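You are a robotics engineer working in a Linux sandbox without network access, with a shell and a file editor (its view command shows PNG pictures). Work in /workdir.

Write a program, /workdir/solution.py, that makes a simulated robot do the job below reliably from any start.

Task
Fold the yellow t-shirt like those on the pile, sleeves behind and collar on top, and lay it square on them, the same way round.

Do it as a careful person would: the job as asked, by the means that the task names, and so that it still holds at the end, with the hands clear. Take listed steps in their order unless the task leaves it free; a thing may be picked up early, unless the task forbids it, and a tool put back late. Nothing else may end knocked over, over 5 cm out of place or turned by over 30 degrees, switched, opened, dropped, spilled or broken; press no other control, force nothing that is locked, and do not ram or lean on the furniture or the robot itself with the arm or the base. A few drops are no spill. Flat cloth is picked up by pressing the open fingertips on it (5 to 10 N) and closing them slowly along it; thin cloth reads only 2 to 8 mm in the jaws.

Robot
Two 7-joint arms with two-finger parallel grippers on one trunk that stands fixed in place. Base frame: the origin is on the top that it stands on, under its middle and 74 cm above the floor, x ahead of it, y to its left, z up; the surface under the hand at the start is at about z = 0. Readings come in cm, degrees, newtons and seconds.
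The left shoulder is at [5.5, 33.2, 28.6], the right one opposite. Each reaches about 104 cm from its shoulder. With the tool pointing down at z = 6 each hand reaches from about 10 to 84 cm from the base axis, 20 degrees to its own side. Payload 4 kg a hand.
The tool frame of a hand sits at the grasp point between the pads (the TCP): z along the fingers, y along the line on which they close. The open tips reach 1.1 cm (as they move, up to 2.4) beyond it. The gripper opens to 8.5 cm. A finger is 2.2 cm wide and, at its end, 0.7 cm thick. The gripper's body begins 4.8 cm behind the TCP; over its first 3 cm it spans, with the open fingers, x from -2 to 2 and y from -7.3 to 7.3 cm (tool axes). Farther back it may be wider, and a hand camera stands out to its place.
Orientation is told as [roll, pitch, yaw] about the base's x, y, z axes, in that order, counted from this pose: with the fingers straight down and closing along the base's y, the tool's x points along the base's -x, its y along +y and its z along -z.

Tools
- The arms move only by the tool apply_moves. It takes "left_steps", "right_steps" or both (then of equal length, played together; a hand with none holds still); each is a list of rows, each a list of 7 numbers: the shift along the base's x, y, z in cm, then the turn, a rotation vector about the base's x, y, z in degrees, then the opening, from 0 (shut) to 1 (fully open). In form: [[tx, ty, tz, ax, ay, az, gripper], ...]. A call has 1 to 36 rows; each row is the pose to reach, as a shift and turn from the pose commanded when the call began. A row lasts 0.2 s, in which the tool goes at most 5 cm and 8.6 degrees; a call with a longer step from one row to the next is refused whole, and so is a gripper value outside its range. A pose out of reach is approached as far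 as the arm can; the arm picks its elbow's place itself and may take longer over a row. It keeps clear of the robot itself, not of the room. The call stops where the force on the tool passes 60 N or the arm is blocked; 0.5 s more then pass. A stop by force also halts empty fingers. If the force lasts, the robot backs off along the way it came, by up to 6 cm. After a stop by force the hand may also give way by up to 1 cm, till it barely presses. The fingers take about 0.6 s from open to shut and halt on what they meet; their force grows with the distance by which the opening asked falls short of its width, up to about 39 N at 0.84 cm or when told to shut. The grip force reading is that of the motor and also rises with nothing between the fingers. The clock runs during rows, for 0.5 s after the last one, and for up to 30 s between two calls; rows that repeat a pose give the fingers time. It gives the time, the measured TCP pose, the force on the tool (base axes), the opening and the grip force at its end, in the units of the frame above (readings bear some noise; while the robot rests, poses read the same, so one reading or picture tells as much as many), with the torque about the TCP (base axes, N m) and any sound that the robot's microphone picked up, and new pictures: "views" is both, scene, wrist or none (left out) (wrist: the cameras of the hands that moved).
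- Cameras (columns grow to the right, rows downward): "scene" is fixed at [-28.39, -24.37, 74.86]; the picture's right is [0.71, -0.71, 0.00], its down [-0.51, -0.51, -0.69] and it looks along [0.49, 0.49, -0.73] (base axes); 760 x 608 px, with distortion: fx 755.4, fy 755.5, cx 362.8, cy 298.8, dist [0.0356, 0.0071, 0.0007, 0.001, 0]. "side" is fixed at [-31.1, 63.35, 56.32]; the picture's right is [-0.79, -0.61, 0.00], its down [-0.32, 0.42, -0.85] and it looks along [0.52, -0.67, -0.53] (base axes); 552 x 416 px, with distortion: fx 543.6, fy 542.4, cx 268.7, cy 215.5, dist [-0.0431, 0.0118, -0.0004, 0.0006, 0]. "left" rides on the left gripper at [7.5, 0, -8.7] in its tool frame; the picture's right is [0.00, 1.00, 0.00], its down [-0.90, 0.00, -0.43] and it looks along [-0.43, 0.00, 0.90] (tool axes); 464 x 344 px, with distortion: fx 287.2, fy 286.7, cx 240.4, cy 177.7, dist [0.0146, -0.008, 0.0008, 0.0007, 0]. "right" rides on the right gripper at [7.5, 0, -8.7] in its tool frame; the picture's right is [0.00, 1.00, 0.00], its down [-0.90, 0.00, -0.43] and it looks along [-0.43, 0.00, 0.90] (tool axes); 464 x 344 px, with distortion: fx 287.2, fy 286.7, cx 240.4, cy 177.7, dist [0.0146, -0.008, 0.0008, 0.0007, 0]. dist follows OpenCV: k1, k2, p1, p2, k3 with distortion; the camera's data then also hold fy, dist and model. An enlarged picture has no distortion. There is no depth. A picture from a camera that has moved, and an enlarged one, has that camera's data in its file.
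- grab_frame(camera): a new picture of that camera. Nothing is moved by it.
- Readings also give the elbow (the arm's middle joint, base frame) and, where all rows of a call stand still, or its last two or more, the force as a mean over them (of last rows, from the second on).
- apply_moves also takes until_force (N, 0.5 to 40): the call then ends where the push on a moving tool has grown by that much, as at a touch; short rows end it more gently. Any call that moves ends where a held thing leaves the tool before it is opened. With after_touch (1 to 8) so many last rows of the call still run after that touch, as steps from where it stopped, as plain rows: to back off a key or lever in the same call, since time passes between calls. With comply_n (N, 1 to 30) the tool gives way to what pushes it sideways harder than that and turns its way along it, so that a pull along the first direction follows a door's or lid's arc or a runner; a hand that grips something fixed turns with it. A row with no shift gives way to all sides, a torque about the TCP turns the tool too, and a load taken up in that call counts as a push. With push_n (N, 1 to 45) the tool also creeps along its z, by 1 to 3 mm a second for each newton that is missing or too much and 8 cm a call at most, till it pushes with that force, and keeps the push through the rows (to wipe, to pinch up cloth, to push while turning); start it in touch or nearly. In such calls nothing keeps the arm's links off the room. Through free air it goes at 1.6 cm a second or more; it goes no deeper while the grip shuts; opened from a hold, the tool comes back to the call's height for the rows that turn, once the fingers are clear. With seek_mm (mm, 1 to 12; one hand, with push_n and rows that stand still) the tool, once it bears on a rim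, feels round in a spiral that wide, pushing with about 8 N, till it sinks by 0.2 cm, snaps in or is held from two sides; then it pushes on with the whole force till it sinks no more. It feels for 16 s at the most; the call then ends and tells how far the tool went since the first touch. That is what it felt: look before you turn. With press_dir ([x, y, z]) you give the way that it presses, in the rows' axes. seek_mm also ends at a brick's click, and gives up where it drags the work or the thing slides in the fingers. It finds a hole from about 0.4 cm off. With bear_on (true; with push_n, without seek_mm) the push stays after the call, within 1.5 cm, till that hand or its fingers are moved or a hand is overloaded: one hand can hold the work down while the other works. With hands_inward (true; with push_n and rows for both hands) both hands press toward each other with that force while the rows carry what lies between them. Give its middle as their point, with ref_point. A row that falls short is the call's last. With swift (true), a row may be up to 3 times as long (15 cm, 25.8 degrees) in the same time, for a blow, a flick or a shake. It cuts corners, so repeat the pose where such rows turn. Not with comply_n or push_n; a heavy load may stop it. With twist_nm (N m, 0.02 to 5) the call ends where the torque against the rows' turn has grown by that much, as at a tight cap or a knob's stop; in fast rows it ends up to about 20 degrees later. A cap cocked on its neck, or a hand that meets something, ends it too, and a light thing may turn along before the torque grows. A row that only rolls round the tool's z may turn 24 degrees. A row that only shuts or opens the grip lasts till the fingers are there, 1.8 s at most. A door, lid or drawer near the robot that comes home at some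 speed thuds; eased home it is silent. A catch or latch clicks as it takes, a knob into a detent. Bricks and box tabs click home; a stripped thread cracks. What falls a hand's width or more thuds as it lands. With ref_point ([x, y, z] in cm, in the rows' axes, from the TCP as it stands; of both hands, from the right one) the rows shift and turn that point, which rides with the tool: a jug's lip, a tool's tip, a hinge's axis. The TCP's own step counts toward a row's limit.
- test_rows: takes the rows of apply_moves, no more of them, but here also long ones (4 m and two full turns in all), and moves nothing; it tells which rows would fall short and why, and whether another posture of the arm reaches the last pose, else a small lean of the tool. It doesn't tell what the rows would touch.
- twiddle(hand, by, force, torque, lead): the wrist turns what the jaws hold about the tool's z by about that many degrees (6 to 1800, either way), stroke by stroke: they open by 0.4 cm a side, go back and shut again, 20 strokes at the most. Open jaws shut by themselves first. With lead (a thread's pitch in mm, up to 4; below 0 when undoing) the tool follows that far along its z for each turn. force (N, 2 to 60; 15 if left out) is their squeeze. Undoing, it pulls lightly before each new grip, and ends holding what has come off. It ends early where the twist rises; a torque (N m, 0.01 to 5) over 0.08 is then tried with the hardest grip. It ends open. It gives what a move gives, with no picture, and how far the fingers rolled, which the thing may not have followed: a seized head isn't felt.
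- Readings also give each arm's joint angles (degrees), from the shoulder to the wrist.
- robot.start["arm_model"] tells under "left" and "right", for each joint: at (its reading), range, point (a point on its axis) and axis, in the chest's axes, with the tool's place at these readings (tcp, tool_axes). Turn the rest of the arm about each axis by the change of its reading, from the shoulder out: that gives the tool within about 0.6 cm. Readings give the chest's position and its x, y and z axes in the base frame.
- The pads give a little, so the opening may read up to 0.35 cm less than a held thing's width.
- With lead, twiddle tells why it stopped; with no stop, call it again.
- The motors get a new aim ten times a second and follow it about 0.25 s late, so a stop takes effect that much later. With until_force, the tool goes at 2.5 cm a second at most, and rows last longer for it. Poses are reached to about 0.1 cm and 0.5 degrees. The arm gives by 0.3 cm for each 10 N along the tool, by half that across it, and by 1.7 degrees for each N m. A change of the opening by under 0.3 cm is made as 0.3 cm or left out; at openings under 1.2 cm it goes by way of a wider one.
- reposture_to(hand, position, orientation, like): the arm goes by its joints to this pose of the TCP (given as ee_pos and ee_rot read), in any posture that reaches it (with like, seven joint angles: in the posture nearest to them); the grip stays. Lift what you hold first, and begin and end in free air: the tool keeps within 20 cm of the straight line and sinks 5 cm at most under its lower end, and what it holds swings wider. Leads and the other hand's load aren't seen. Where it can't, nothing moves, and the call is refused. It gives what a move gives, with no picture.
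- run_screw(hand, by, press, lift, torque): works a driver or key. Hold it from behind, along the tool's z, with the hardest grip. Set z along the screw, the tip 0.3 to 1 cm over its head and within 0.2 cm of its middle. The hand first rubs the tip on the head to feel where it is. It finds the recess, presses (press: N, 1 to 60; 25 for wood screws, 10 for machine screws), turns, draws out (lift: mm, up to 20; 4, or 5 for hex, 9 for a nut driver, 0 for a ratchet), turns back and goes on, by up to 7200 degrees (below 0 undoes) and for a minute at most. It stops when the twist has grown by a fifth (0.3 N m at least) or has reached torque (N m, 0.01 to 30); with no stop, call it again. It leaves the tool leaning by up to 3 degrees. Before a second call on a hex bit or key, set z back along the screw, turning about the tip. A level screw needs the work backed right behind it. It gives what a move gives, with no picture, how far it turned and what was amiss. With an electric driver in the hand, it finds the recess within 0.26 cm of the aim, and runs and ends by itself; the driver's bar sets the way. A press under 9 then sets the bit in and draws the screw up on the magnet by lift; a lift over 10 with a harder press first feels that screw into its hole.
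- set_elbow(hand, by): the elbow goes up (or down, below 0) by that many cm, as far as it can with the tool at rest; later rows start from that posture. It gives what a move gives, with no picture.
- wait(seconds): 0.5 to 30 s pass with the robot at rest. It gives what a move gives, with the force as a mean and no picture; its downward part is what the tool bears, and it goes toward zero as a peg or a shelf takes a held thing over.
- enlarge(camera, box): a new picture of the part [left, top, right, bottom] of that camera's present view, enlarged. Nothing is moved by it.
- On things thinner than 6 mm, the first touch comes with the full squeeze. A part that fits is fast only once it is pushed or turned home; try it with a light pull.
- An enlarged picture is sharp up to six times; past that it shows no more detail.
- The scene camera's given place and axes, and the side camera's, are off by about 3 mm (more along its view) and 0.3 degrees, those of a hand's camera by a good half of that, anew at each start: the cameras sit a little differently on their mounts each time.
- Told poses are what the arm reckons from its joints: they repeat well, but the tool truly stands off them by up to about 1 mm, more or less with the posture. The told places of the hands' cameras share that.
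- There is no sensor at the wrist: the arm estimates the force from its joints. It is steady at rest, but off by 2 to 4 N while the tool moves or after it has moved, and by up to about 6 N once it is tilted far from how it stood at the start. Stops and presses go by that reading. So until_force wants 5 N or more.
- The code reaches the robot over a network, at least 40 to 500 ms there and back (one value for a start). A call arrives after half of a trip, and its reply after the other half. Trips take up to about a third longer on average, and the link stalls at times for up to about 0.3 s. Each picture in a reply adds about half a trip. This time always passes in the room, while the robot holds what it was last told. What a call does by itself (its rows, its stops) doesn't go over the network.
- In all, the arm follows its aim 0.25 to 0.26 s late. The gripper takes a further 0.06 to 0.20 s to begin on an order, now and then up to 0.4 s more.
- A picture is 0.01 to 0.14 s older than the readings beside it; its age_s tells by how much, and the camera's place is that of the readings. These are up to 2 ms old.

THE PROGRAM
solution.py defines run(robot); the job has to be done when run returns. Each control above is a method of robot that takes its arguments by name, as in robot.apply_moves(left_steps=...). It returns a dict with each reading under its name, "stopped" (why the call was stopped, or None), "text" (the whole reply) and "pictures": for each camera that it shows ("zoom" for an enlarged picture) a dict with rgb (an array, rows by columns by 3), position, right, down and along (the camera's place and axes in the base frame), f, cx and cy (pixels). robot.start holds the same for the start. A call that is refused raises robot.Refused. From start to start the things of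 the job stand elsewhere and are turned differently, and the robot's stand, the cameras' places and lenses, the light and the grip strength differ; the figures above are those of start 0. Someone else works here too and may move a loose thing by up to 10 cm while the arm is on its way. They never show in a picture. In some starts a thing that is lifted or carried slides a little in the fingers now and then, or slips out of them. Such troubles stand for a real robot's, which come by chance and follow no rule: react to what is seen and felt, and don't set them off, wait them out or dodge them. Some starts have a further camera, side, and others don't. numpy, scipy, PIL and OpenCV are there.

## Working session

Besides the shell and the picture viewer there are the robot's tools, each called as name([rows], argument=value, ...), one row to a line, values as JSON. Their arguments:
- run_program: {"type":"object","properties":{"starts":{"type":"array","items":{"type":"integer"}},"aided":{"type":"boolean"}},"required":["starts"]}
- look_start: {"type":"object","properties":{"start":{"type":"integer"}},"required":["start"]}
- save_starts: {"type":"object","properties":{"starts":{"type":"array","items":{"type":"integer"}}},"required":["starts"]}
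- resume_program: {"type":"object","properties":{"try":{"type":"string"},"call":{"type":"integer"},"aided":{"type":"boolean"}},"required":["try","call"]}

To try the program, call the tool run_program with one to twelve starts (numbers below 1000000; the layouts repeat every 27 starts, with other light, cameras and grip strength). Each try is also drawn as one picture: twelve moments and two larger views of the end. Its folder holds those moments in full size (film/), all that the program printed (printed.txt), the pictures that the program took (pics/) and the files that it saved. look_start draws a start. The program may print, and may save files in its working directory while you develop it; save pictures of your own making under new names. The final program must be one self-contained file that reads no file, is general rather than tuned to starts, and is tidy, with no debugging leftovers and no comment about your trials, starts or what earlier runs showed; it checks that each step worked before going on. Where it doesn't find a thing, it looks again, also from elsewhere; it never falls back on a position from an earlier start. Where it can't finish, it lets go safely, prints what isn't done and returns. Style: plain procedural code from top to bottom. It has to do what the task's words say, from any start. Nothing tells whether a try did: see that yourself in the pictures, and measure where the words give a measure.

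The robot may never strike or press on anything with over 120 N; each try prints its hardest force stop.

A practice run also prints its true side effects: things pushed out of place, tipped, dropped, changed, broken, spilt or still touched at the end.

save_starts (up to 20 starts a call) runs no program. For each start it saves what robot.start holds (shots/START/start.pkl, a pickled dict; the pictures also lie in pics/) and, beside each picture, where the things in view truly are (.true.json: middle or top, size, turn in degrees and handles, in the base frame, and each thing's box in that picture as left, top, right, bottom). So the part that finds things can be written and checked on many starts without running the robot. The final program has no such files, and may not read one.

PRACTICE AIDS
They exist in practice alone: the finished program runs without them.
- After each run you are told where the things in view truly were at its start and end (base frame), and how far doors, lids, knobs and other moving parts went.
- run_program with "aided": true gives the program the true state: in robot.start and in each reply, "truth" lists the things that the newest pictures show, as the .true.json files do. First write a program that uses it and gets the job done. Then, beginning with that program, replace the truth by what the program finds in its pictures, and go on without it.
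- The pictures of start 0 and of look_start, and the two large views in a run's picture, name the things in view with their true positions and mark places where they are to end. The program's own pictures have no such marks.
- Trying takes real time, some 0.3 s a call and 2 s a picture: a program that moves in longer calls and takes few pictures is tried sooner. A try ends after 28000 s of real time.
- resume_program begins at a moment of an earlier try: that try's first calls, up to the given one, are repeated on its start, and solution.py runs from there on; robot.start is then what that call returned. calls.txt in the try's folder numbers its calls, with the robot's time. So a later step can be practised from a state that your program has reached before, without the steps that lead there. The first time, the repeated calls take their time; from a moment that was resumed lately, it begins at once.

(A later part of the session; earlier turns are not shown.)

```bash
cd /workdir; cat dev/plans.py
```

```text
from see import *

# ---------------------------------------------------------------- the grips of each step

LENGTH = 38.5                          # of the spread shirt, from hem to collar
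SHOULDER = 36.3                        # from the hem to the shoulder, 9 cm from the middle
BODY = 14.0                            # half its width
SPAN = 22.0                            # half its width over the sleeves
SLEEVE_LINE = 26.0                     # from the hem to where the shirt doubles over when it hangs by its sleeves
DRAG = 6.0                             # how far the hem is drawn to spread the shirt
FOLD_AT = np.array([9.3, 8.1])         # from the middle to a side fold, at the sleeve and at the hem
SIDES = np.array([1, -1])              # left and right, looking toward the collar


def over_pile(path):
    """A path that is raised where it begins on the pile or passes it."""
    path[0, 2] += ground(path[0, :2])
    path[1:, 2] = np.maximum(path[1:, 2], 0.8 + room["pile"]["top"] * np.clip((5.2 - off_pile(path[1:, :2])) / 2.5, 0, 1))
    return path


def arc(start, end, height, last):
    angles = np.linspace(0, np.pi, 7)
    return over_pile(at_height(start + (end - start) * (1 - np.cos(angles))[:, None] / 2, 0.1 + last * angles / np.pi + height * np.sin(angles)))


def lay_grips(frame, tips, closings, ahead=0):
    """Hang the shirt up by its sleeves, then draw it out on the table."""
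    grips = []
    for side, tip, closing in zip(SIDES, tips, closings):
        places = np.r_[tip + np.array([0, 0.2, 0.5])[:, None] * (spot(frame, DRAG + 1 + ahead, side * 18) - tip),
                       spot(frame, DRAG + np.array([1 + ahead, ahead, 11 + ahead, 25 + ahead / 2]), side * SPAN)]
        grips.append({"path": over_pile(at_height(places, [0.1, 9, 20, 33, 27, 13, 1.6])), "closing": closing, "fussy": 3})
    return grips


def spread_grips(way, pinches, reach, drag, swing=103, slack=3.2, lift=3):
    """Swing the hem over, so that the collar part falls open; lift it, which pulls out the fold, and draw it back."""
    angles = np.radians(np.linspace(0, swing, 6)[1:])
    along = np.r_[0, reach - 1.2 - (reach - slack) * np.cos(angles), reach - 1.2, np.array([17, 9.5, 3.5, 1.5]) - drag]
    heights = np.r_[0.1, (reach - slack) * np.sin(angles), reach + lift, 22, 13, 4.5, 0.8]
    return [{"path": over_pile(at_height(pinch + along[:, None] * way, heights)), "closing": heading(way), "wipe": -way}
            for pinch in pinches]


def side_grips(frame, side, pinches, widths):
    """Turn a sleeve and the hem's corner over, so that the fold runs at the given distances from the middle."""
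    inward, grips = -side * across(frame[1]), []
    for pinch, width, last in zip(pinches, widths, (1.3, 0.8)):
        travel = 2 * (side * within(frame, pinch)[1] - width - 1.1)
        grips.append({"path": arc(pinch, pinch + travel * inward, 0.45 * travel + 0.3, last), "closing": heading(inward),
                      "wipe": 3.5 * inward})
    return grips


def half_grips(way, pinches, ends):
    """Turn the hem over onto the shoulders."""
    return [{"path": arc(pinch, end, 15.5, 1.5), "closing": heading(way), "wipe": 3.5 * way} for pinch, end in zip(pinches, ends)]


def pile_grips(way, pinches, offsets, end, turn_over):
    """Lift the folded shirt by the edge from which it reaches along `way`, and lay that edge at the frame `end`."""
    spin = wrapped(heading(-end[1] if turn_over else end[1]) - heading(way))
    middle = np.mean(pinches - offsets[:, None] * across(way), axis=0) + 15 * way
    shares = np.linspace(0, 1, 3 + int(max(np.linalg.norm(spot(end, 23, 0) - middle) / 8, abs(spin) / 25)))
    top, base, grips = room["pile"]["top"], ground(middle - 6 * way), []
    for pinch, offset in zip(pinches, offsets):
        lift = at_height(pinch + np.array([0, 5, 12])[:, None] * way, base + np.array([0.3, 11, 19]))
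        flight = middle + shares[:, None] * (spot(end, 23, 0) - middle) + offset * across(toward(heading(way) + spin * shares))
        landing = at_height(spot(end, [22.5, 18, 12, 7.3, 3.9], -offset if turn_over else offset), top + np.array([18.4, 16, 12, 7, 1.3]))
        grips.append({"path": np.r_[lift, at_height(flight, top + 24), landing], "closing": heading(way), "opening": 0.5,
                      "spin": spin * np.r_[0, 0, 0, shares, np.ones(5)], "wipe": -3 * end[1]})
    return grips


def easiest(choices, limit=NEVER / 2):
    """Of several sets of grips, each with a toll, the cost and the plan of the one that costs least."""
    best = (NEVER, None)
    for toll, grips in choices:
        cost, plan = plan_grips(grips, min(best[0], limit) - toll)
        best = min(best, (cost + toll, plan), key=lambda pair: pair[0])
    return best


# ---------------------------------------------------------------- choosing where to work

def chart_reach():
    """Note for each hand how well it can work at each place, on the table and above it."""
    steps = np.arange(-MAP, MAP, 3.0)
    places = np.stack(np.meshgrid(steps, steps, [0.0, 15.0, 30.0], indexing="ij"), -1)
    leans = np.r_[[(0, 0)], 15 * toward(np.arange(0, 360, 90)), 30 * toward(np.arange(0, 360, 60))]
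    for hand in HANDS:
        outward = places - now[hand]["model"]["shoulder"]
        reach = now[hand]["reach"] = np.full(places.shape[:-1], 20.0)
        usable = (free_around(places[..., :2]) > -9) & (np.linalg.norm(outward, axis=-1) < 100)
        for lean in leans:
            toll = (lean ** 2).sum() / 200
            open_cells = usable & (reach > toll + 1)
            tool = leaning(lean, heading(outward[open_cells])[:, None, None] + np.array([90, 180, 270]))
            tcp = places[open_cells][:, None, None] - tip_length(0) * tool[..., 2]
            joints, miss = postures_for(hand, tcp, tool, np.array([[0], [-50], [50]]))
            cost = posture_cost(hand, joints, miss, balls(hand, joints)).min((1, 2))
            reach[open_cells] = np.minimum(reach[open_cells], cost + toll)
        reach += 3 * ndimage.distance_transform_edt(reach >= 20, sampling=(1, 1, 5))


def rough_cost(paths):
    """A quick guess at what two hands' paths (..., hand, point, xyz) cost, whichever hand takes which."""
    cells = np.moveaxis((paths + (MAP, MAP, 0)) / (3, 3, 15), -1, 0)
    reach = np.array([ndimage.map_coordinates(now[hand]["reach"], cells, order=1, mode="nearest") for hand in HANDS])
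    left, right = (reach.max(-1) + reach.mean(-1)) / 2
    shoulders = [now[hand]["model"]["shoulder"][:2] for hand in HANDS]
    costs = []
    for first, second in ((0, 1), (1, 0)):
        tips = paths[..., first, :, :2], paths[..., second, :, :2]
        apart = unit(unit(shoulders[0] - tips[0]) - unit(shoulders[1] - tips[1]))
        crossed = (1 - (apart * unit(tips[0] - tips[1])).sum(-1)).max(-1)
        costs.append(left[..., first] + right[..., second] + 8 * crossed)
    return np.minimum(*costs)


def moved(points, poses, pivot):
    """Points after they were turned about a pivot and brought to poses (x, y, turn); heights stay."""
    ways = toward(poses[..., 2]).reshape(poses.shape[:-1] + (1,) * (points.ndim - 1) + (2,))
    offsets = points[..., :2] - pivot
    places = poses[..., :2].reshape(ways.shape) + offsets[..., :1] * ways + offsets[..., 1:] * across(ways)
    return places if points.shape[-1] == 2 else at_height(places, points[..., 2])


def best_pose(poses, guesses, true_cost, tries):
    """The best of the poses with the lowest guessed costs; the neighbours of poor ones are passed over, and a good one ends the search early."""
    best, guesses = (NEVER, None), guesses.copy()
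    for tried in range(tries):
        i = guesses.argmin()
        if guesses[i] >= NEVER or tried > 8 + best[0] ** 2 / 50:
            break
        cost = true_cost(poses[i], best[0])
        best = min(best, (cost, poses[i]), key=lambda pair: pair[0])
        apart = np.linalg.norm(poses[:, :2] - poses[i, :2], axis=1) + np.abs(wrapped(poses[:, 2] - poses[i, 2])) / 3
        guesses += (6 if cost > best[0] + 5 or cost >= NEVER else 1.5) * np.exp(-(apart / 7) ** 2)
        guesses[i] = NEVER
    return best


def can_pinch(points):
    """Whether places lie far enough from the edges of the pile and the table for a pinch."""
    return (np.abs(off_pile(points) - 0.5) > 3) & (free_around(points) > 2)


def usual_steps(frame):
    """The grips of all steps on the table, for a shirt that lies as it should."""
    way = frame[1]
    steps = [spread_grips(way, spot(frame, DRAG + 0.5, SIDES * (BODY - 3)), SLEEVE_LINE, DRAG),
             lay_grips(frame, spot(frame, DRAG + 8, SIDES * 10), [heading(way)] * 2),
             half_grips(way, spot(frame, 1, SIDES * 6.2), spot(frame, 32, SIDES * 6.2))]
    for side in SIDES:
        sleeve = spot(frame, [28.5, 30, 25, 32], side * np.array([21, 19, 18.5, 16.5]))
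        steps.append(side_grips(frame, side, (sleeve[can_pinch(sleeve).argmax()], spot(frame, 1.7, side * (BODY - 0.4))), FOLD_AT))
    return steps


def choose_frame():
    """Where and which way round the shirt can be spread and folded with both hands."""
    steps = np.arange(-75.0, 76, 2)
    poses = np.stack(np.meshgrid(steps, steps, np.arange(0.0, 360, 7.5)), -1).reshape(-1, 3)
    poses = poses[bare_around(poses[:, :2]) > 11]
    frame, pivot = (np.zeros(2), toward(0)), np.array([LENGTH / 2, 0])
    body = np.array([(along, side * BODY) for along in range(0, 37, 4) for side in SIDES]
                    + [(along, aside) for along in (0, LENGTH + 3) for aside in (-7, 0, 7)])
    sleeves = np.array([(along, side * aside) for along, aside in ((22, 18), (25, 22), (28, 21), (32, 22), (35, 18), (40, 12)) for side in SIDES])

    def squeeze(poses):
        tips = moved(sleeves, poses, pivot)
        return ((np.maximum(3 - bare_around(moved(body, poses, pivot)), 0) ** 2).sum(-1)
                + (np.maximum(2 - free_around(tips), 0) ** 2).sum(-1) / 2 + np.maximum(3.5 - off_pile(tips), 0).sum(-1))

    def true_cost(pose, limit):
        cost = squeeze(pose)
        steps = usual_steps((moved(frame[0], pose, pivot), toward(pose[2])))
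        for grips in sorted(steps, key=lambda grips: -rough_cost(paths_of(grips))):
            cost += plan_grips(grips, min(limit + 5 - cost, 60))[0] if cost < NEVER else 0
        now['dbg'].append((pose, cost))  # DEBUG
        return cost

    poses = poses[squeeze(poses) < 60]
    guesses = squeeze(poses) + sum(rough_cost(moved(paths_of(grips), poses, pivot)) for grips in usual_steps(frame))
    now['dbg'] = []; now['guess'] = (poses, guesses, squeeze)  # DEBUG
    cost, pose = best_pose(poses, guesses, true_cost, 130)
    if cost >= NEVER:
        raise Trouble("there is no room to spread the shirt")
    return moved(frame[0], pose, pivot), toward(pose[2])


def slid(shirt, pose):
    """The shirt as it would lie with its middle at a pose."""
    pivot = shirt["area"].mean(0)
    return dict(shirt, way=toward(heading(shirt["way"]) + pose[2]), **{part: moved(shirt[part], pose, pivot) for part in ("area", "outline")})


def plan_slide(shirt, choices_of, fixed_end):
    """Poses (x, y, turn) through which to slide the shirt, to one where its grips can be done; None if there is none."""
    pivot = shirt["area"].mean(0)
    steps, turns = np.arange(-70.0, 71, 2), np.arange(-195.0, 196, 15)
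    poses = np.stack(np.meshgrid(steps + pivot[0] % 2, steps + pivot[1] % 2, turns, indexing="ij"), -1)
    start = np.linalg.norm(poses - (*pivot, 0), axis=-1).argmin()
    cells, poses = np.arange(poses[..., 0].size).reshape(poses.shape[:-1]), poses.reshape(-1, 3)
    spare = bare_around(poses[:, :2])
    spare[spare > 3] = bare_around(moved(shirt["outline"][::10], poses[spare > 3], pivot)).min(-1)
    spare[bare_around(poses[:, :2]) <= 3] = -9
    press = np.moveaxis(at_height(poses[:, :2] + MAP, 0) / 3, -1, 0)
    reach = np.min([ndimage.map_coordinates(now[hand]["reach"], press, order=1, mode="nearest") for hand in HANDS], axis=0)
    toll = 1 + np.maximum(2.5 - spare, 0) ** 3 / 3 + reach / 4
    rows, columns, lengths = [], [], []
    for step in ((1, 0, 0), (0, 1, 0), (1, 1, 0), (1, -1, 0), (0, 0, 1), (1, 0, 1), (1, 0, -1), (0, 1, 1), (0, 1, -1)):
        rows.append(cells[1:-1, 1:-1, 1:-1].ravel())
        columns.append(np.roll(cells, step, (0, 1, 2))[1:-1, 1:-1, 1:-1].ravel())
        lengths.append(np.linalg.norm(step) * (toll[rows[-1]] + toll[columns[-1]]))
    graph = sparse.csr_matrix((np.concatenate(lengths), (np.concatenate(rows), np.concatenate(columns))), (cells.size,) * 2)
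    effort, before = sparse.csgraph.dijkstra(graph, False, start, return_predecessors=True)
    effort = effort / 25 + 2 * np.maximum(2 - spare, 0) ** 2
    goals = np.flatnonzero(effort < effort.min() + 30)
    paths = paths_of(choices_of(shirt)[0][1])
    if fixed_end:
        pinches = moved(paths[:, :1], poses[goals], pivot)
        ends = np.broadcast_to(paths[:, -1:], pinches.shape)
        twist = wrapped(heading(np.diff(pinches, axis=1)) - heading(np.diff(ends, axis=1)))[:, 0, 0]
        effort[goals] += (twist / 50) ** 2 + np.linalg.norm((pinches - ends).mean(1)[:, 0], axis=1) / 7
        guesses = rough_cost(np.concatenate([pinches, ends], 2))
    else:
        guesses = rough_cost(moved(paths, poses[goals], pivot))

    def true_cost(pose, limit):
        cost = effort[np.abs(poses - pose).sum(1).argmin()]
        return cost + easiest(choices_of(slid(shirt, pose)), min(limit + 5 - cost, 80))[0]

    cost, goal = best_pose(poses[goals], effort[goals] + guesses, true_cost, 45)
    if cost >= NEVER:
        return None
    route = [np.abs(poses - goal).sum(1).argmin()]
    while route[-1] != start:
        route.append(before[route[-1]])
    note('slide plan', [], round(cost, 1), round(effort[route[0]], 1), poses[route[-1]].round(), goal.round(), spare[route].min().round(1))
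    route = ndimage.uniform_filter1d(poses[route[::-1]], 3, axis=0, mode="nearest")
    return np.r_[[poses[start]], route[2:-2:2], [goal]]
```

```bash
cd /workdir; cat dev/job.py
```

```text
from plans import *

# ---------------------------------------------------------------- looking

def ring(centre, radius, height=0.0):
    return at_height(centre + np.r_[[(0, 0)], radius * toward(np.arange(0, 360, 45))], height)


def survey():
    """Look all round for the wall and the table's edges; gives the rough places of the shirt and the pile."""
    robot, own = now["robot"], []
    first = [seen_by(camera, robot.start) for camera in robot.start["pictures"]]
    set_fingers(HANDS, AJAR)
    body = np.concatenate([room["posts"]] + [np.c_[balls(hand, joints_now(hand)), RADII] for hand in HANDS])
    normals = toward(np.arange(0, 360, 22.5))
    room["walls"] = (normals, (body[:, :2] @ normals.T + body[:, 3:]).max(0) + 4)    # till the wall is known, the arms stay drawn in
    for ways, lead in (((45, 315, 225, 135), 2.5), ((90, 0, 270, 180), 1.2)):
        for way in ways:
            own += look_at(at_height([far * toward(way + aside) for far in (15, 30, 45, 60) for aside in range(-40, 41, 20)], 0), 66, 0.1)
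        wall = find_wall(first + own, lead)
        if wall:
            room["walls"] = (wall[0][None], np.array([wall[1]]))
            yellow, light = map_table(own)
            note('survey', [], round(heading(wall[0])), wall[1], np.round(now['dbg']), peak_of(yellow), peak_of(light))
            return peak_of(yellow), peak_of(light)
    raise Trouble("the wall behind the table doesn't show")


def find_pile(guess):
    """Measure the pile from a picture and, the first time, its height by touch."""
    used, top = [], room.get("pile", {}).get("top")
    for radius in (15, 15, 24, 32):
        pictures = look_at(ring(guess, radius, 3), 2.4 * radius, used=used)
        used += pictures
        pile = pictures and pile_outline(pictures[0], guess, (top or 4) - 0.9)
        if pile and top is None:
            room["pile"] = dict(pile, top=4)
            top = press_on({"path": at_height([pile["middle"]] * 2, [6, 4]), "closing": heading(pile["way"]), "press": 0.8, "fussy": 1}, 5)
            pile = pile_outline(pictures[0], pile["middle"], top - 0.9)
        if pile and np.linalg.norm(pile["middle"] - guess) < radius - 9:
            room["pile"] = dict(pile, top=top)
            note('pile', [], pile['middle'].round(1), round(heading(pile['way']), 1), pile['size'].round(1), round(top, 2), now.get('Wh'))
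            return
        guess = pile["middle"] if pile else guess
    raise Trouble("the pile doesn't show")


def find_shirt(expected, way, height, used=()):
    """The shirt as it lies now, looked for round the expected points and then farther afield; `way` is about that of its collar."""
    used, centre = list(used), (expected.min(0) + expected.max(0)) / 2
    for attempt in range(5):
        rim = expected[(expected @ toward(np.arange(0, 360, 30)).T).argmax(0)]
        rim = rim + (3 + 2 * attempt) * unit(rim - centre)
        targets = at_height(np.r_[rim, (rim + centre) / 2], 0)
        distance = 14 + 1.4 * np.linalg.norm(rim - centre, axis=1).max()
        pictures = look_at(targets, distance, used=used)
        shirt = pictures and shirt_in(pictures, centre, height)
        if shirt and 25 < len(shirt["hidden"]) and np.linalg.norm(shirt["area"].mean(0) - centre) < 8:
            pictures += look_at(np.r_[targets, at_height(shirt["hidden"][::len(shirt["hidden"]) // 24], 0)], distance, used=used + pictures)
            shirt = shirt_in(pictures, centre, height)
        used += pictures
        if shirt:
            slant = np.linalg.norm(pictures[0]["position"][:2] - shirt["area"].mean(0)) / pictures[0]["position"][2]
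            note('shirt', [], len(pictures), shirt['area'].mean(0).round(1), round(len(shirt['area']) * CELL ** 2), 'hidden', len(shirt['hidden']), 'slant', round(slant, 2))
            if (len(shirt["hidden"]) <= 25 + 25 * attempt) and slant < 0.5 + 0.15 * attempt:
                keep('look', dict(shirt, way=way, pictures=pictures))  # DEBUG
                return dict(shirt, way=way, pictures=used)
            expected = shirt["outline"]
            centre = (expected.min(0) + expected.max(0)) / 2
        else:
            expected = centre + (expected - centre) * 1.4
    raise Trouble("the shirt doesn't show whole")


# ---------------------------------------------------------------- handling cloth

def pinch_and_path(grip):
    """The goals that bring the open fingers down on a grip, and those along its path."""
    down = [fingertips_at(grip["path"][0] + z * UP, grip["tools"][0], grip.get("opening", AJAR)) for z in (3, 1.2, 0)]
    return down, [fingertips_at(tip, tool, grip.get("press", 0)) for tip, tool in zip(grip["path"], grip["tools"])]


def approach(choices):
    """Bring the hands over the easiest of the choices of grips that the arms get through; gives the plan."""
    for attempt in range(5):
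        cost, plan = easiest(choices)
        note('plan', [], round(cost, 1), {h: (np.round(p['path'][0], 1).tolist(), np.round(p['tools'][0][:, 2], 2).tolist(), round(heading(p['tools'][0][:, 1]) - p['closing']) % 180) for h, p in (plan or {}).items()})
        if plan is None:
            raise Trouble("the hands can't reach")
        goals = {hand: grip["joints"] for hand, grip in plan.items()}
        if len(plan) == 1:
            (hand, grip), = plan.items()
            goals[OTHER[hand]] = out_of_the_way(OTHER[hand], grip["bodies"])
        if take_postures(goals):
            if would_arrive({hand: sum(pinch_and_path(grip), []) for hand, grip in plan.items()}) or attempt > 2:
                return plan
            now["missed"] += [grip["joints"] for grip in plan.values()]
    raise Trouble("the arms find no way past each other")


def follow(legs, speed):
    """Move through the goals and tell how many were passed; one goal that an arm just can't reach is left out."""
    done, count = 0, len(next(iter(legs.values())))
    for left_out in (1, 0):
        if done == count or move({hand: leg[done:] for hand, leg in legs.items()}, speed):
            return count
        done += sum(np.linalg.norm([goal[0] - aim_now(hand)[0] for goal in leg[done:]], axis=1) for hand, leg in legs.items()).argmin()
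        if now["reply"]["stopped"]:
            break
        done += left_out
    return done


def withdraw(wipes):
    """Open the hands a little, stroke the pinched cloth flat by the given shifts, and lift them clear."""
    legs = {}
    for hand, wipe in wipes.items():
        tcp, tool = aim_now(hand)
        opening, end = max(AJAR, now[hand]["opening"]), tcp + at_height(wipe, 0.6)
        legs[hand] = [(tcp, tool, opening), (tcp + at_height(0.6 * wipe, 0.1), tool, opening), (end, tool, opening),
                      (end + 2 * UP, tool, opening), (end + max(HOVER + 3.5 - end[2], 6) * UP, tool, AJAR)]
    follow(legs, 3)


def holding(hands):
    return all(0.06 < now["reply"][hand + "_opening"] < 1.6 for hand in hands)


def carry(choices, shirt):
    """Pinch the shirt, take it along the grips' paths and let go; tells whether that was done. What slips on the way is put back."""
    plan = approach(choices)
    hand = next(iter(plan))
    if shirt and has_moved(shirt, seen_by(hand, now["robot"].grab_frame(camera=hand)), plan[hand]["path"][0, :2]):
        return False
    legs = {hand: pinch_and_path(grip)[1] for hand, grip in plan.items()}
    move({hand: pinch_and_path(grip)[0] for hand, grip in plan.items()}, 2.5)
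    move({hand: [(aim_now(hand)[0] + 0.08 * UP, aim_now(hand)[1], 0)] for hand in plan})
    count = len(legs[hand]) - 1
    done = follow({hand: leg[1:] for hand, leg in legs.items()}, 3.5) if holding(plan) else 0
    if count - 2 <= done < count:
        done += follow({hand: leg[done + 1:] for hand, leg in legs.items()}, 3.5)
    if 0 < done < count:
        follow({hand: leg[done:0:-1] + [(leg[0][0] + UP, *leg[0][1:])] for hand, leg in legs.items()}, 3.5)
    withdraw({hand: grip["wipe"] if "wipe" in grip and done == count else np.zeros(2) for hand, grip in plan.items()})
    note('carried', [], done == count, done, count)
    return done == count


def press_on(grip, force):
    """Set the open fingertips down on something and, along the grip's path, slide it; gives the height of the touch."""
    (hand, grip), = approach([(0, [grip])]).items()
    start, tool, opening = grip["path"][0], grip["tools"][0], grip["press"]
    move({hand: [fingertips_at(at_height(start[:2], 6.5), tool, opening)]})
    table_level = fingertips_at(at_height(start[:2], 0), tool, opening)
    move({hand: [table_level]}, 1, until_force=force)
    height = now["reply"][hand + "_ee_pos"][2] - table_level[0][2]
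    if np.ptp(grip["path"][:, :2], axis=0).any() or np.any(grip.get("spin", 0)):
        follow({hand: [fingertips_at(at_height(tip[:2], height - 0.05), tool, opening) for tip, tool in zip(grip["path"][1:], grip["tools"][1:])]}, 2.5)
    withdraw({hand: np.zeros(2)})
    return height


def within_reach(shirt, choices_of, fixed_end=False):
    """Slide the shirt, if need be, to where both hands can do its grips; gives the shirt as it then lies."""
    for attempt in range(6):
        cost = easiest(choices_of(shirt))[0]
        note('reach', [], round(cost, 1))
        if cost < 16 + 12 * attempt:
            break
        route = plan_slide(shirt, choices_of, fixed_end)
        if route is None or np.abs(route[-1] - route[0]).max() < 1:
            break
        for count in range(len(route), 1, -1):
            grip = {"path": at_height(route[:count, :2], 1.0), "spin": route[:count, 2], "closing": 0, "press": 0.8, "fussy": 1}
            if plan_grips([grip])[0] < 15 + 2 * count:
                break
        press_on(grip, 7)
        shirt = slid(shirt, route[count - 1])
        shirt = find_shirt(shirt["outline"], shirt["way"], shirt["height"])
    return shirt


# ---------------------------------------------------------------- the steps

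def patch(frame, low, high, half):
    return spot(frame, [low, low, high, high], np.array([-1, 1, 1, -1]) * half)


def size_of(shirt):
    along, aside = within(frame_of(shirt), shirt["area"])
    return np.percentile(along, 99.9), np.ptp(np.percentile(aside, (0.1, 99.9)))


def sleeve_tips(shirt, frame):
    """The middles of the outermost ends to the left and to the right."""
    aside = within(frame, shirt["area"])[1]
    return np.array([shirt["area"][side * aside > (side * aside).max() - 1.6].mean(0) for side in SIDES])


def lay_out(shirt, frame):
    """Take the crumpled shirt by its sleeves and lay it out face down; its collar part is then still doubled over."""
    def choices_of(shirt):
        sleeves = sleeves_in_heap(shirt) if size_of(shirt)[1] < 1.5 * SPAN else None
        sleeves = sleeves or (sleeve_tips(shirt, frame_of(shirt)), [heading(shirt["way"]) + 90] * 2)
        return [(2.5 * ahead, lay_grips(frame, *sleeves, ahead)) for ahead in (0, 4)]

    for _ in range(4):
        if size_of(shirt)[1] < 1.5 * SPAN and sleeves_in_heap(shirt) is None:
            shirt = find_shirt(shirt["outline"], shirt["way"], shirt["height"], shirt["pictures"])
        shirt = within_reach(shirt, choices_of, fixed_end=True)
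        note('=== lay')
        held = carry(choices_of(shirt), shirt)
        shirt = find_shirt(np.r_[patch(frame, DRAG, DRAG + SLEEVE_LINE, BODY), patch(frame, 33, 37, SPAN)] if held else shirt["outline"], frame[1], 0.5)
        length, width = size_of(shirt)
        note('laid', [], round(length, 1), round(width, 1), 'print', len(shirt['print']) * CELL ** 2)
        if width > 1.75 * SPAN and length > SLEEVE_LINE - 4:
            return shirt
    raise Trouble("the shirt isn't laid out")


def spread(shirt, place):
    """Open the doubled collar part, and pull out what folds are left across the chest."""
    for attempt in range(4):
        frame = frame_of(shirt)
        reach = np.median(ends_at(shirt, frame, np.arange(-12, 13, 2))[:, 0])
        lack = SHOULDER - ends_at(shirt, frame, 9 * SIDES)[:, 0].min()
        note('spread size', [], np.round(size_of(shirt), 1), ends_at(shirt, frame, [12, 9, 0, -9, -12])[:, 0].round(1), neck_of(shirt, frame) is not None, np.round(within(place, frame[0]), 1))
        if lack < 0.9 + 0.7 * attempt:
            return shirt
        if attempt == 2: raise Trouble('enough')  # DEBUG
        corners = np.median(edges_at(shirt, frame, np.arange(2, 6)), axis=0)
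        doubled = reach < SLEEVE_LINE + 2.5
        drag = np.clip(within(place, frame[0])[0], DRAG - 1, DRAG + 1) if doubled else min(lack, 4)
        swing, slack, lift = variant((103, 3.2, 3), (103, 3.2, 5.5), (118, 3.8, 3), (92, 2.5, 3)) if doubled else (70, 1, 5)
        choices = []
        for toll, inset, less in ((0, 2, 0), (8, 4.5, 0), (15, 2, 11), (25, 6, 11)):
            pinches = spot(frame, ends_at(shirt, frame, corners - inset * SIDES)[:, 1] + 0.6, corners - inset * SIDES)
            choices.append((toll, spread_grips(frame[1], pinches, min(reach, SLEEVE_LINE + 1), drag, swing - less, slack, lift)))
        note('=== spread', [], round(reach, 1), round(drag, 1), swing, lift)
        carry(choices, shirt)
        shirt = find_shirt(np.r_[patch(frame, -drag, LENGTH - drag, BODY), patch(frame, 22 - drag, 32 - drag, SPAN)], frame[1], 0.4)
    raise Trouble("the shirt isn't spread")


def middle_line(shirt, folded, half):
    """The frame through the middles of hem and collar; with one side folded, the hem's is `half` in from the other edge."""
    frame = frame_of(shirt)
    edges = np.median(edges_at(shirt, frame, np.arange(2, 9)), axis=0)
    if folded:
        frame = (spot(frame, 0, edges[SIDES != folded][0] + folded * half), frame[1])
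    neck = neck_of(shirt, frame)
    note('neck', [], neck is not None and np.round(within(frame, neck), 1), edges.round(1))
    return (frame if neck is None else (frame[0], unit(neck - frame[0]))), np.ptp(edges) / 2


def side_pinches(shirt, frame, side):
    """Pairs of pinches on a sleeve and at the hem's corner, each pair with a toll that grows as it lies farther in."""
    inner = shirt["area"][cKDTree(shirt["outline"]).query(shirt["area"])[0] > 0.5]
    inner = inner[can_pinch(inner)]
    along, aside = within(frame, inner)
    aside, pairs = side * aside, []
    for toll, sleeve_in, corner_up in ((0, 0, 0), (8, 2.5, 0), (8, 0, 3.5), (18, 4.5, 3.5)):
        sleeve = (along > 18) & (aside < aside[along > 18].max() - sleeve_in + 0.01)
        sleeve &= aside > aside[sleeve].max() - 0.8
        corner = np.where(along < 12, aside - 0.8 * np.abs(along - 1.6 - corner_up), -NEVER).argmax()
        pairs.append((toll, (inner[sleeve][np.argsort(along[sleeve])[sleeve.sum() // 2]], inner[corner])))
    return pairs


def fold_sides(shirt):
    """Fold each side in, with its sleeve; where the hands can't do that together, they do it one after the other."""
    frame, half = middle_line(shirt, 0, 0)
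    widths, folded = FOLD_AT, 0
    for side in SIDES[np.argsort(off_pile(sleeve_tips(shirt, frame)))]:
        column = int(side < 0)
        for attempt in range(3):
            choices = [(toll, side_grips(frame, side, pinches, widths)) for toll, pinches in side_pinches(shirt, frame, side)]
            note('=== side', [], side, np.round(widths, 1))
            if easiest(choices, 60)[1]:
                held = carry(choices, shirt)
            else:
                held = all(carry([(toll, grips[k:k + 1]) for toll, grips in choices], shirt if k == 0 else None) for k in (0, 1))
            shirt = find_shirt(shirt["outline"][side * within(frame, shirt["outline"])[1] < (11 if held else SPAN + 5)], frame[1], 0.6)
            edges = side * edges_at(shirt, frame, np.arange(2, 33, 2))[:, column]
            note('side edges', [], edges.round(1))
            if edges.max() < BODY - 1:
                break
            frame = frame if folded else middle_line(shirt, side, half)[0]
        else:
            raise Trouble("a side isn't folded in")
        if not folded:
            folded, frame = side, middle_line(shirt, side, half)[0]
            reached = side * edges_at(shirt, frame, np.arange(2, 33, 2))[:, column]
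            note('reached', [], reached.round(1))
            widths = FOLD_AT + np.clip(FOLD_AT - [np.median(reached[9:]), np.median(reached[:4])], -2, 2) / 2
    return shirt


def fold_in_half(shirt):
    """Fold the hem up to the shoulders."""
    def choices_of(shirt):
        frame = frame_of(shirt)
        edges = edges_at(shirt, frame, [1.5, 2.5]).mean(0)
        offsets = SIDES * max(np.ptp(edges) / 2 - 2.2, 6)
        pinches = spot(frame, ends_at(shirt, frame, edges.mean() + offsets)[:, 1] + 1, edges.mean() + offsets)
        middle = np.median(edges_at(shirt, frame, np.arange(24, 33)), axis=0).mean()
        return [(0, half_grips(frame[1], pinches, spot(frame, LENGTH - 7, middle + 1.03 * offsets)))]

    for _ in range(3):
        shirt = within_reach(shirt, choices_of)
        frame = frame_of(shirt)
        note('=== half', [], np.round(size_of(shirt), 1), np.ptp(edges_at(shirt, frame, np.arange(2, 33, 3)), axis=1).round(1))
        held = carry(choices_of(shirt), shirt)
        shirt = find_shirt(patch(frame, LENGTH / 2 - 1 if held else 0, LENGTH + 1, 10), frame[1], 1.2)
        note('stack', [], np.round(size_of(shirt), 1))
        if size_of(shirt)[0] < 0.7 * LENGTH:
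            return shirt
    raise Trouble("the shirt isn't folded in half")


def misfit(shirt):
    """How far the shirt reaches beyond the pile at the collar, at the foot, to the left and to the right, and by how many degrees it is turned."""
    pile = room["pile"]
    along, aside = within((pile["middle"], pile["way"]), shirt["area"])
    beyond = np.percentile([along, -along, aside, -aside], 99.5, axis=1) - np.repeat(pile["size"], 2) / 2 - [0.6, 0, 0.2, 0.2]
    return beyond, wrapped(heading(frame_of(shirt)[1]) - heading(pile["way"]))


def put_on_pile(shirt):
    """Turn the folded shirt face up onto the pile, and lay it anew while it isn't square on it."""
    def choices_of(shirt):
        frame, pile, length = frame_of(shirt), room["pile"], np.clip(size_of(shirt)[0], 18, 21)
        turn_over = off_pile(shirt["area"].mean(0)) > 0
        middle = (pile["middle"] + shift, pile["way"])
        edges = edges_at(shirt, frame, [2, 3, 4]).mean(0)
        asides = edges.mean() + SIDES * max(np.ptp(edges) / 2 - 2.2, 6)
        pinches = spot(frame, ends_at(shirt, frame, asides)[:, 1] + 1, asides)
        return [(0, pile_grips(frame[1], pinches, 1.03 * asides, (spot(middle, -length / 2, 0), pile["way"]), turn_over))]

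    shift, layings = np.zeros(2), 0
    for _ in range(5):
        if off_pile(shirt["area"].mean(0)) > 0:
            shirt = within_reach(shirt, choices_of, fixed_end=True)
            find_pile(room["pile"]["middle"])
        elif easiest(choices_of(shirt))[1] is None:
            break
        note('=== transfer', [], np.round(size_of(shirt), 1))
        held, pile = carry(choices_of(shirt), shirt), room["pile"]
        shirt = find_shirt(ring(pile["middle"], 13)[:, :2] if held else shirt["outline"], pile["way"] if held else shirt["way"], 1.0)
        if off_pile(shirt["area"].mean(0)) < 0:
            beyond, askew = misfit(shirt)
            note('RESULT', [], beyond.round(1), round(askew), np.round(size_of(shirt), 1))
            if beyond.max() < 1.4 and beyond.min() > -2 and abs(askew) < 6:
                return
            layings += held
            if layings == 2:
                break
            shift = shift - 0.35 * held * spot((0, pile["way"]), beyond[0] - beyond[1], beyond[2] - beyond[3])
    raise Trouble("the folded shirt isn't square on the pile")


def let_go():
    """Open the hands and lift those that are low."""
    for hand in HANDS:
        if aim_now(hand)[0][2] < HOVER or now[hand]["opening"] < AJAR:
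            withdraw({hand: np.zeros(2)})


def run(robot):
    now.update(robot=robot, reply=robot.start)
    read_arms(robot.start)
    try:
        heap, pile = survey()
        find_pile(pile)
        chart_reach()
        place = cached_frame(choose_frame)  # DEBUG
        #FINAL place = choose_frame()
        note('place', [], spot(place, LENGTH / 2, 0).round(), round(heading(place[1])), [round(plan_grips(g)[0]) for g in usual_steps(place)])
        shirt = find_shirt(ring(heap, 12)[:, :2], place[1], 1.2)
        shirt = lay_out(shirt, place)
        shirt = spread(shirt, place)
        raise Trouble('enough')  # DEBUG
        shirt = fold_sides(shirt)
        shirt = fold_in_half(shirt)
        put_on_pile(shirt)
    except (Trouble, robot.Refused) as trouble:
        let_go()
        print("Not done:", trouble)
        note('TROUBLE', [], trouble)
    except Exception:  # DEBUG
        note('CRASH', [], traceback.format_exc()[-900:])  # DEBUG
```

```bash
cd /workdir; cat dev/note.py dev/build.py dev/brief.py dev/states.py; cat /tmp/dry.py /tmp/c1.py /tmp/q1.py /tmp/ed.py; ls frames; ls; nproc
```

```text
import time, os, traceback
def note(tag, hands=(), *more):
    r = now['reply']; now.setdefault('t0', time.time())
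    with open('log.txt', 'a') as f:
        print(f"[{time.time()-now['t0']:.0f}s t={r['t']}]", tag, *more, 'STOP '+str(r['stopped'])[:120] if r['stopped'] and hands else '', file=f)
        if tag != 'hop':
            for h in hands: print('    ', h, r[h+'_ee_pos'], r[h+'_ee_rot'], 'F', r[h+'_contact_force'], 'open', r[h+'_opening'], np.round(r[h+'_joint angles']).astype(int).tolist(), file=f)
        if hands and 'short' in r['text']: print('     SHORT', [l for l in r['text'].split('\n') if 'short' in l], file=f)
        for t in r.get('truth', []) or []:
            if 'yellow' in t['name']:
                if t != now.get('Y') and tag != 'hop': print('     own', t['own_corners'], 'neck', t['neck'], 'open', t['lies_open'], 'top', t['top_z'], file=f)
                now['Y'] = t
            if 'white' in t['name']: now['Wh'] = (t['centre'], t['yaw'] + 90)
def keep(tag, shirt, **more):
    import pickle
    now['kept'] = now.get('kept', 0) + 1
    pickle.dump((tag, shirt, room, now.get('Y'), more), open(f"state{now['kept']:02d}.pkl", 'wb'))
def variant(*options):
    try: return options[int(os.getcwd().split('start')[-1].split('_')[0]) // 27 % len(options)]
    except ValueError: return options[0]
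def cached_frame(choose):
    import pickle
    f = f"/workdir/frames/fr{int(os.getcwd().split('start')[-1].split('_')[0]) % 27}.pkl"
    return pickle.load(open(f, 'rb')) if os.path.exists(f) else choose()
# python dev/build.py [final] : joins the parts into solution.py
import sys,re
final='final' in sys.argv; out=''
for name in ('arm','see','plans','job'):
    t=open(f'/workdir/dev/{name}.py').read()
    t=re.sub(r'^from (arm|see|plans) import \*\n+','',t)
    t=t.replace("exec(open('/workdir/dev/note.py').read())  # DEBUG\n",'' if final else '\n\n'+open('/workdir/dev/note.py').read())
    out+=t.rstrip()+'\n\n\n'
if final: out=out.replace('#FINAL ','')
if final: out=''.join(l for l in out.splitlines(True) if '# DEBUG' not in l and not l.strip().startswith('note('))
open('/workdir/solution.py','w').write(out.rstrip()+'\n'); compile(out,'solution','exec'); print(len(out.splitlines()),'lines')
import sys,glob,re
ds=sorted(glob.glob('/workdir/runs/'+sys.argv[1]+'_start*'),key=lambda d:int(d.split('start')[-1])%27)
pat=sys.argv[2] if len(sys.argv)>2 and sys.argv[2] else r'place|slide plan|===|laid|size|stack|RESULT|TROUBLE|CRASH|carried False|reach |plan 1000'
for d in ds:
    s=d.split('start')[-1]
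    if sys.argv[3:] and s not in sys.argv[3:]: continue
    L=open(d+'/log.txt').read().split('\n'); T=[l for l in L if l.startswith('[')]
    print('#',s,int(s)%27,T[-1].split(']')[0]+']',' | '.join(re.sub(r'\s+',' ',re.sub(r' \{.*','',l.split('] ',1)[1])).strip().replace('[ ','[').replace('. ',' ').replace('.]',']') for l in T if re.match(pat,l.split('] ',1)[1]) or re.search('size',l.split('] ',1)[1][:12]) and 'size' in pat))
import sys,glob,re,pickle; sys.path.insert(0,'/workdir/dev')
from see import *
# each kept look of a run as a top view, collar way up:  run slice size px per_row [starts]
sel=eval('np.s_['+sys.argv[2]+']'); S=float(sys.argv[3]); px=int(sys.argv[4]); per=int(sys.argv[5]); rows=[]
ds=sorted(glob.glob('/workdir/runs/'+sys.argv[1]+'_start*'),key=lambda d:int(d.split('start')[-1])%27)
if sys.argv[6:]: ds=[d for d in ds if d.split('start')[-1] in sys.argv[6:]]
for d in ds:
    fs=sorted(glob.glob(d+'/state*.pkl')); o=[]
    for f in (fs[sel] if isinstance(sel,slice) else [fs[i] for i in np.atleast_1d(sel) if -len(fs)<=i<len(fs)]):
        tag,sh,rm,Y,more=pickle.load(open(f,'rb')); room.update(rm); a=sh['way']; b=across(a); c=(sh['area'].min(0)+sh['area'].max(0))/2; p=rm['pile']
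        if off_pile(c)<0: c=p['middle']
        g=np.linspace(S/2,-S/2,px); pl=c+g[:,None,None]*a+g[None,:,None]*b
        uv=project(sh['pictures'][0],at_height(pl,(off_pile(c)<0)*p['top']+sh['height']))[0].astype(np.float32); v=cv2.remap(sh['pictures'][0]['rgb'],uv,None,cv2.INTER_LINEAR).astype(float)
        v=np.clip(v*(215/max(1,np.percentile(v.max(2),95))),0,255).astype(np.uint8)
        to=lambda q:(np.stack([(q-c)@b,(q-c)@a],-1)*-px/S+px/2).astype(np.int32)
        cv2.polylines(v,[to(spot((p['middle'],p['way']),np.array([1,1,-1,-1])*p['size'][0]/2,np.array([1,-1,-1,1])*p['size'][1]/2))],True,(255,0,255),1)
        cv2.putText(v,d.split('start')[-1]+' '+f[-6:-4],(3,14),0,0.5,(255,0,0),1); o.append(v)
    if o: rows.append(o)
n=max(map(len,rows)); z=np.zeros((px,px,3),np.uint8); rows=[np.hstack(r+[z]*(n-len(r))) for r in rows]
while len(rows)%per: rows.append(0*rows[0])
cv2.imwrite('/workdir/dev/v.png',np.vstack([np.hstack(rows[k:k+per]) for k in range(0,len(rows),per)])[...,::-1])
import sys,os,time; sys.path.insert(0,'/tmp')
from rooms import *
import job
def shape(frame,half,h):
    poly=np.array(half+[(a,-t) for a,t in half[::-1]],float); P=spot(frame,poly[:,0],poly[:,1]); c=P.mean(0)
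    g=np.arange(-40,40,CELL); pl=np.stack(np.meshgrid(g,g,indexing='ij'),-1)+c; m=cv2.fillPoly(np.zeros(pl.shape[:2],np.uint8),[((P-pl[0,0])/CELL)[:,::-1].round().astype(np.int32)],1)
    ct=max(cv2.findContours(m,cv2.RETR_EXTERNAL,cv2.CHAIN_APPROX_NONE)[0],key=len)[:,0]
    return dict(area=pl[m>0],outline=evenly(pl[ct[:,1],ct[:,0]]),height=h,print=np.zeros((0,2)),hidden=[],way=frame[1],pictures=[])
TT=[(0,13.8),(21,14.5),(22,21),(29,23),(36,12),(38.5,5),(37,0.1)]
for s in map(int,sys.argv[1:]):
    heap=setup(s); os.makedirs(f'/tmp/d_start{s}',exist_ok=True); os.chdir(f'/tmp/d_start{s}'); open('log.txt','w'); t0=time.time()
    W={'shirt':dict(heap,way=toward(0),pictures=[]),'n':0}
    now['left']['reach'],now['right']['reach']=pickle.load(open(f'/tmp/reach{BASE[s%27]}.pkl','rb')); W['place']=pickle.load(open(f'/workdir/frames/fr{s%27}.pkl','rb')); cf=None
    def fs(expected,way,h,used=()):
        c=expected.mean(0); job.look_at(job.ring(c,np.linalg.norm(expected-c,axis=1).max()),45); return dict(W['shirt'],way=way)
    def carry(ch,shirt,real=W.setdefault('c',getattr(job,'_c',job.carry))):
        grips=ch[0][1]; real(ch,shirt); W['n']+=1; n=W['n']; pl=W['place']
        if n==1: W['shirt']=shape((spot(pl,6,0),pl[1]),[(0,14),(18,14.5),(23,21),(26.5,22.5),(26.5,0.1)],.5)
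        if n==2: W['shirt']=shape(pl,TT,.5)
        if n==3:
            sd=np.sign(within(pl,grips[0]['path'][0,:2])[1]); sh=W['shirt']; k=sd*within(pl,sh['area'])[1]<8.8; o=sh['outline']; a,t=within(pl,o)
            W['shirt']=dict(sh,area=sh['area'][k],outline=evenly(spot(pl,a,sd*np.minimum(sd*t,8.8))))
        if n==4: W['shirt']=shape(pl,[(0,8.3),(36,8.8),(38.5,5),(37,0.1)],.5)
        if n==5: f=frame_of(shirt); W['shirt']=shape((spot(f,19,0),f[1]),[(0,8.8),(17,8.8),(19.5,5),(18,0.1)],.5)
        if n==6: p=room['pile']; W['shirt']=shape((p['middle']-9.7*p['way'],p['way']),[(0,8.8),(17,8.8),(19.5,5),(18,0.1)],.5)
        return True
    def po(grip,force,real=getattr(job,'_p',job.press_on)):
        real(grip,force); W['shirt']=slid(W['shirt'],np.r_[grip['path'][-1,:2],grip['spin'][-1]])
    if not hasattr(job,'_c'): job._c,job._p=job.carry,job.press_on
    job.carry,job.press_on,job.find_shirt,job.choose_frame=carry,po,fs,cf
    job.read_arms=lambda s:0; job.survey=lambda:(np.zeros(2),0); job.find_pile=lambda g:0; job.chart_reach=lambda:0; job.has_moved=lambda *a:False
    job.run(now['robot'])
    L=open('log.txt').read().split('\n'); print(s,s%27,'%.0fs'%(time.time()-t0),len([l for l in L if '] hop' in l]),'hops',L[-2][:200] if 'TROUBLE' in L[-2] else '' if 'CRASH' not in ''.join(L) else '\n'.join(L[-12:]))
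    print('    ',' | '.join(re.sub(r' \{.*','',l.split('] ',1)[1]).strip() for l in L if re.search(r'\] (slide plan|plan|NO WAY|RESULT)',l)),flush=True)
from rooms import *
import time
for s in map(int,sys.argv[1:]):
    setup(s); t=time.time(); f=f'/tmp/reach{BASE[s%27]}.pkl'
    if not os.path.exists(f): chart_reach(); pickle.dump((now['left']['reach'],now['right']['reach']),open(f,'wb'))
    now['left']['reach'],now['right']['reach']=pickle.load(open(f,'rb')); t1=time.time()
    try: fr=choose_frame()
    except Trouble: fr=None
    D=sorted(now['dbg'],key=lambda x:x[1]); P,G,sq=now['guess']
    print(s,'t %.0f %.0f'%(t1-t,time.time()-t1),len(P),'ok',sum(d[1]<NEVER for d in D),[(d[0].tolist(),round(d[1]),round(sq(d[0])),[i for i,e in enumerate(now['dbg']) if e is d][0]) for d in D[:2]],fr and [round(plan_grips(g)[0]) for g in usual_steps(fr)],flush=True)
    if fr: pickle.dump(fr,open(f'/workdir/frames/fr{s%27}.pkl','wb'))
import sys,re,glob,pickle; sys.path.insert(0,'/workdir/dev')
from see import *
rows=[]
for s in '325 354 329 338 368 355 333 361 342 374'.split():
    d=glob.glob(f'/workdir/runs/{sys.argv[1]}_start{s}')[0]; L=open(d+'/log.txt').read().split('=== lay')[1].split('carried')[0].split('\n')
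    own=[eval(re.search(r'own (\[\[.*\]\])',l)[1]) for l in L if ' own ' in l]
    H=[(l.split()[0],eval(re.search(r'\[.*?\]',l)[0]),eval(re.findall(r'\[.*?\]',l)[1]),float(re.search(r'open (\S+)',l)[1])) for l in L if re.match(r'\s+(left|right) ',l)]
    plan=eval(re.search(r'\{.*\}',[l for l in L if '] plan' in l][0])[0]); c=np.array(own[0])[:,:2]
    out=[]
    for k in (2,3):
        h=min(plan,key=lambda h:np.linalg.norm(np.array(plan[h][0][:2])-c[k])); u=unit(c[3]-c[2]); off=np.array(plan[h][0][:2])-c[k]
        hs=[x for x in H if x[0]==h]; out.append(f"c{k} off {off@u:.1f} {off@across(u):.1f} skew {plan[h][2]} open {hs[1][3]} {hs[2][3]} endrot {np.round(hs[2][2])}")
    print(s,' | '.join(out))
    tag,sh,rm,Y,more=pickle.load(open(d+'/state03.pkl','rb')); fr=frame_of(sh); g=np.arange(31,13,-0.08); t=np.arange(26,-26,-0.08)
    pl=spot(fr,g[:,None]+0*t,t[None]+0*g[:,None]); v=cv2.remap(sh['pictures'][0]['rgb'],project(sh['pictures'][0],at_height(pl,0.7))[0].astype(np.float32),None,cv2.INTER_CUBIC).astype(float)
    v=np.clip(v*(225/np.percentile(v.max(2),95)),0,255).astype(np.uint8); cv2.putText(v,s,(3,14),0,0.5,(255,0,0),1); rows.append(v)
cv2.imwrite('/workdir/dev/v.png',np.hstack([np.vstack(rows[:5]),np.vstack(rows[5:])])[...,::-1])
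import re,os
os.chdir('/workdir')
def sub(f,a,b,n=1):
    t=open(f'dev/{f}.py').read(); assert t.count(a)>=1,(f,a); open(f'dev/{f}.py','w').write(t.replace(a,b) if n==0 else t.replace(a,b,n))
def fn(f,name,new):
    t=open(f'dev/{f}.py').read(); m=re.search(r'^def '+name+r'\(.*?(?=^def |^# -----|^exec|\Z)',t,re.S|re.M); assert m,name
    open(f'dev/{f}.py','w').write(t[:m.start()]+(new.strip('\n')+'\n\n\n' if new else '')+t[m.end():])
fr0.pkl
fr1.pkl
fr10.pkl
fr11.pkl
fr13.pkl
fr14.pkl
fr15.pkl
fr16.pkl
fr17.pkl
fr18.pkl
fr19.pkl
fr2.pkl
fr20.pkl
fr21.pkl
fr23.pkl
fr24.pkl
fr25.pkl
fr26.pkl
fr3.pkl
fr4.pkl
fr5.pkl
fr6.pkl
fr7.pkl
fr8.pkl
fr9.pkl
dev
frames
pics
runs
shots
solution.py
start0
2
```

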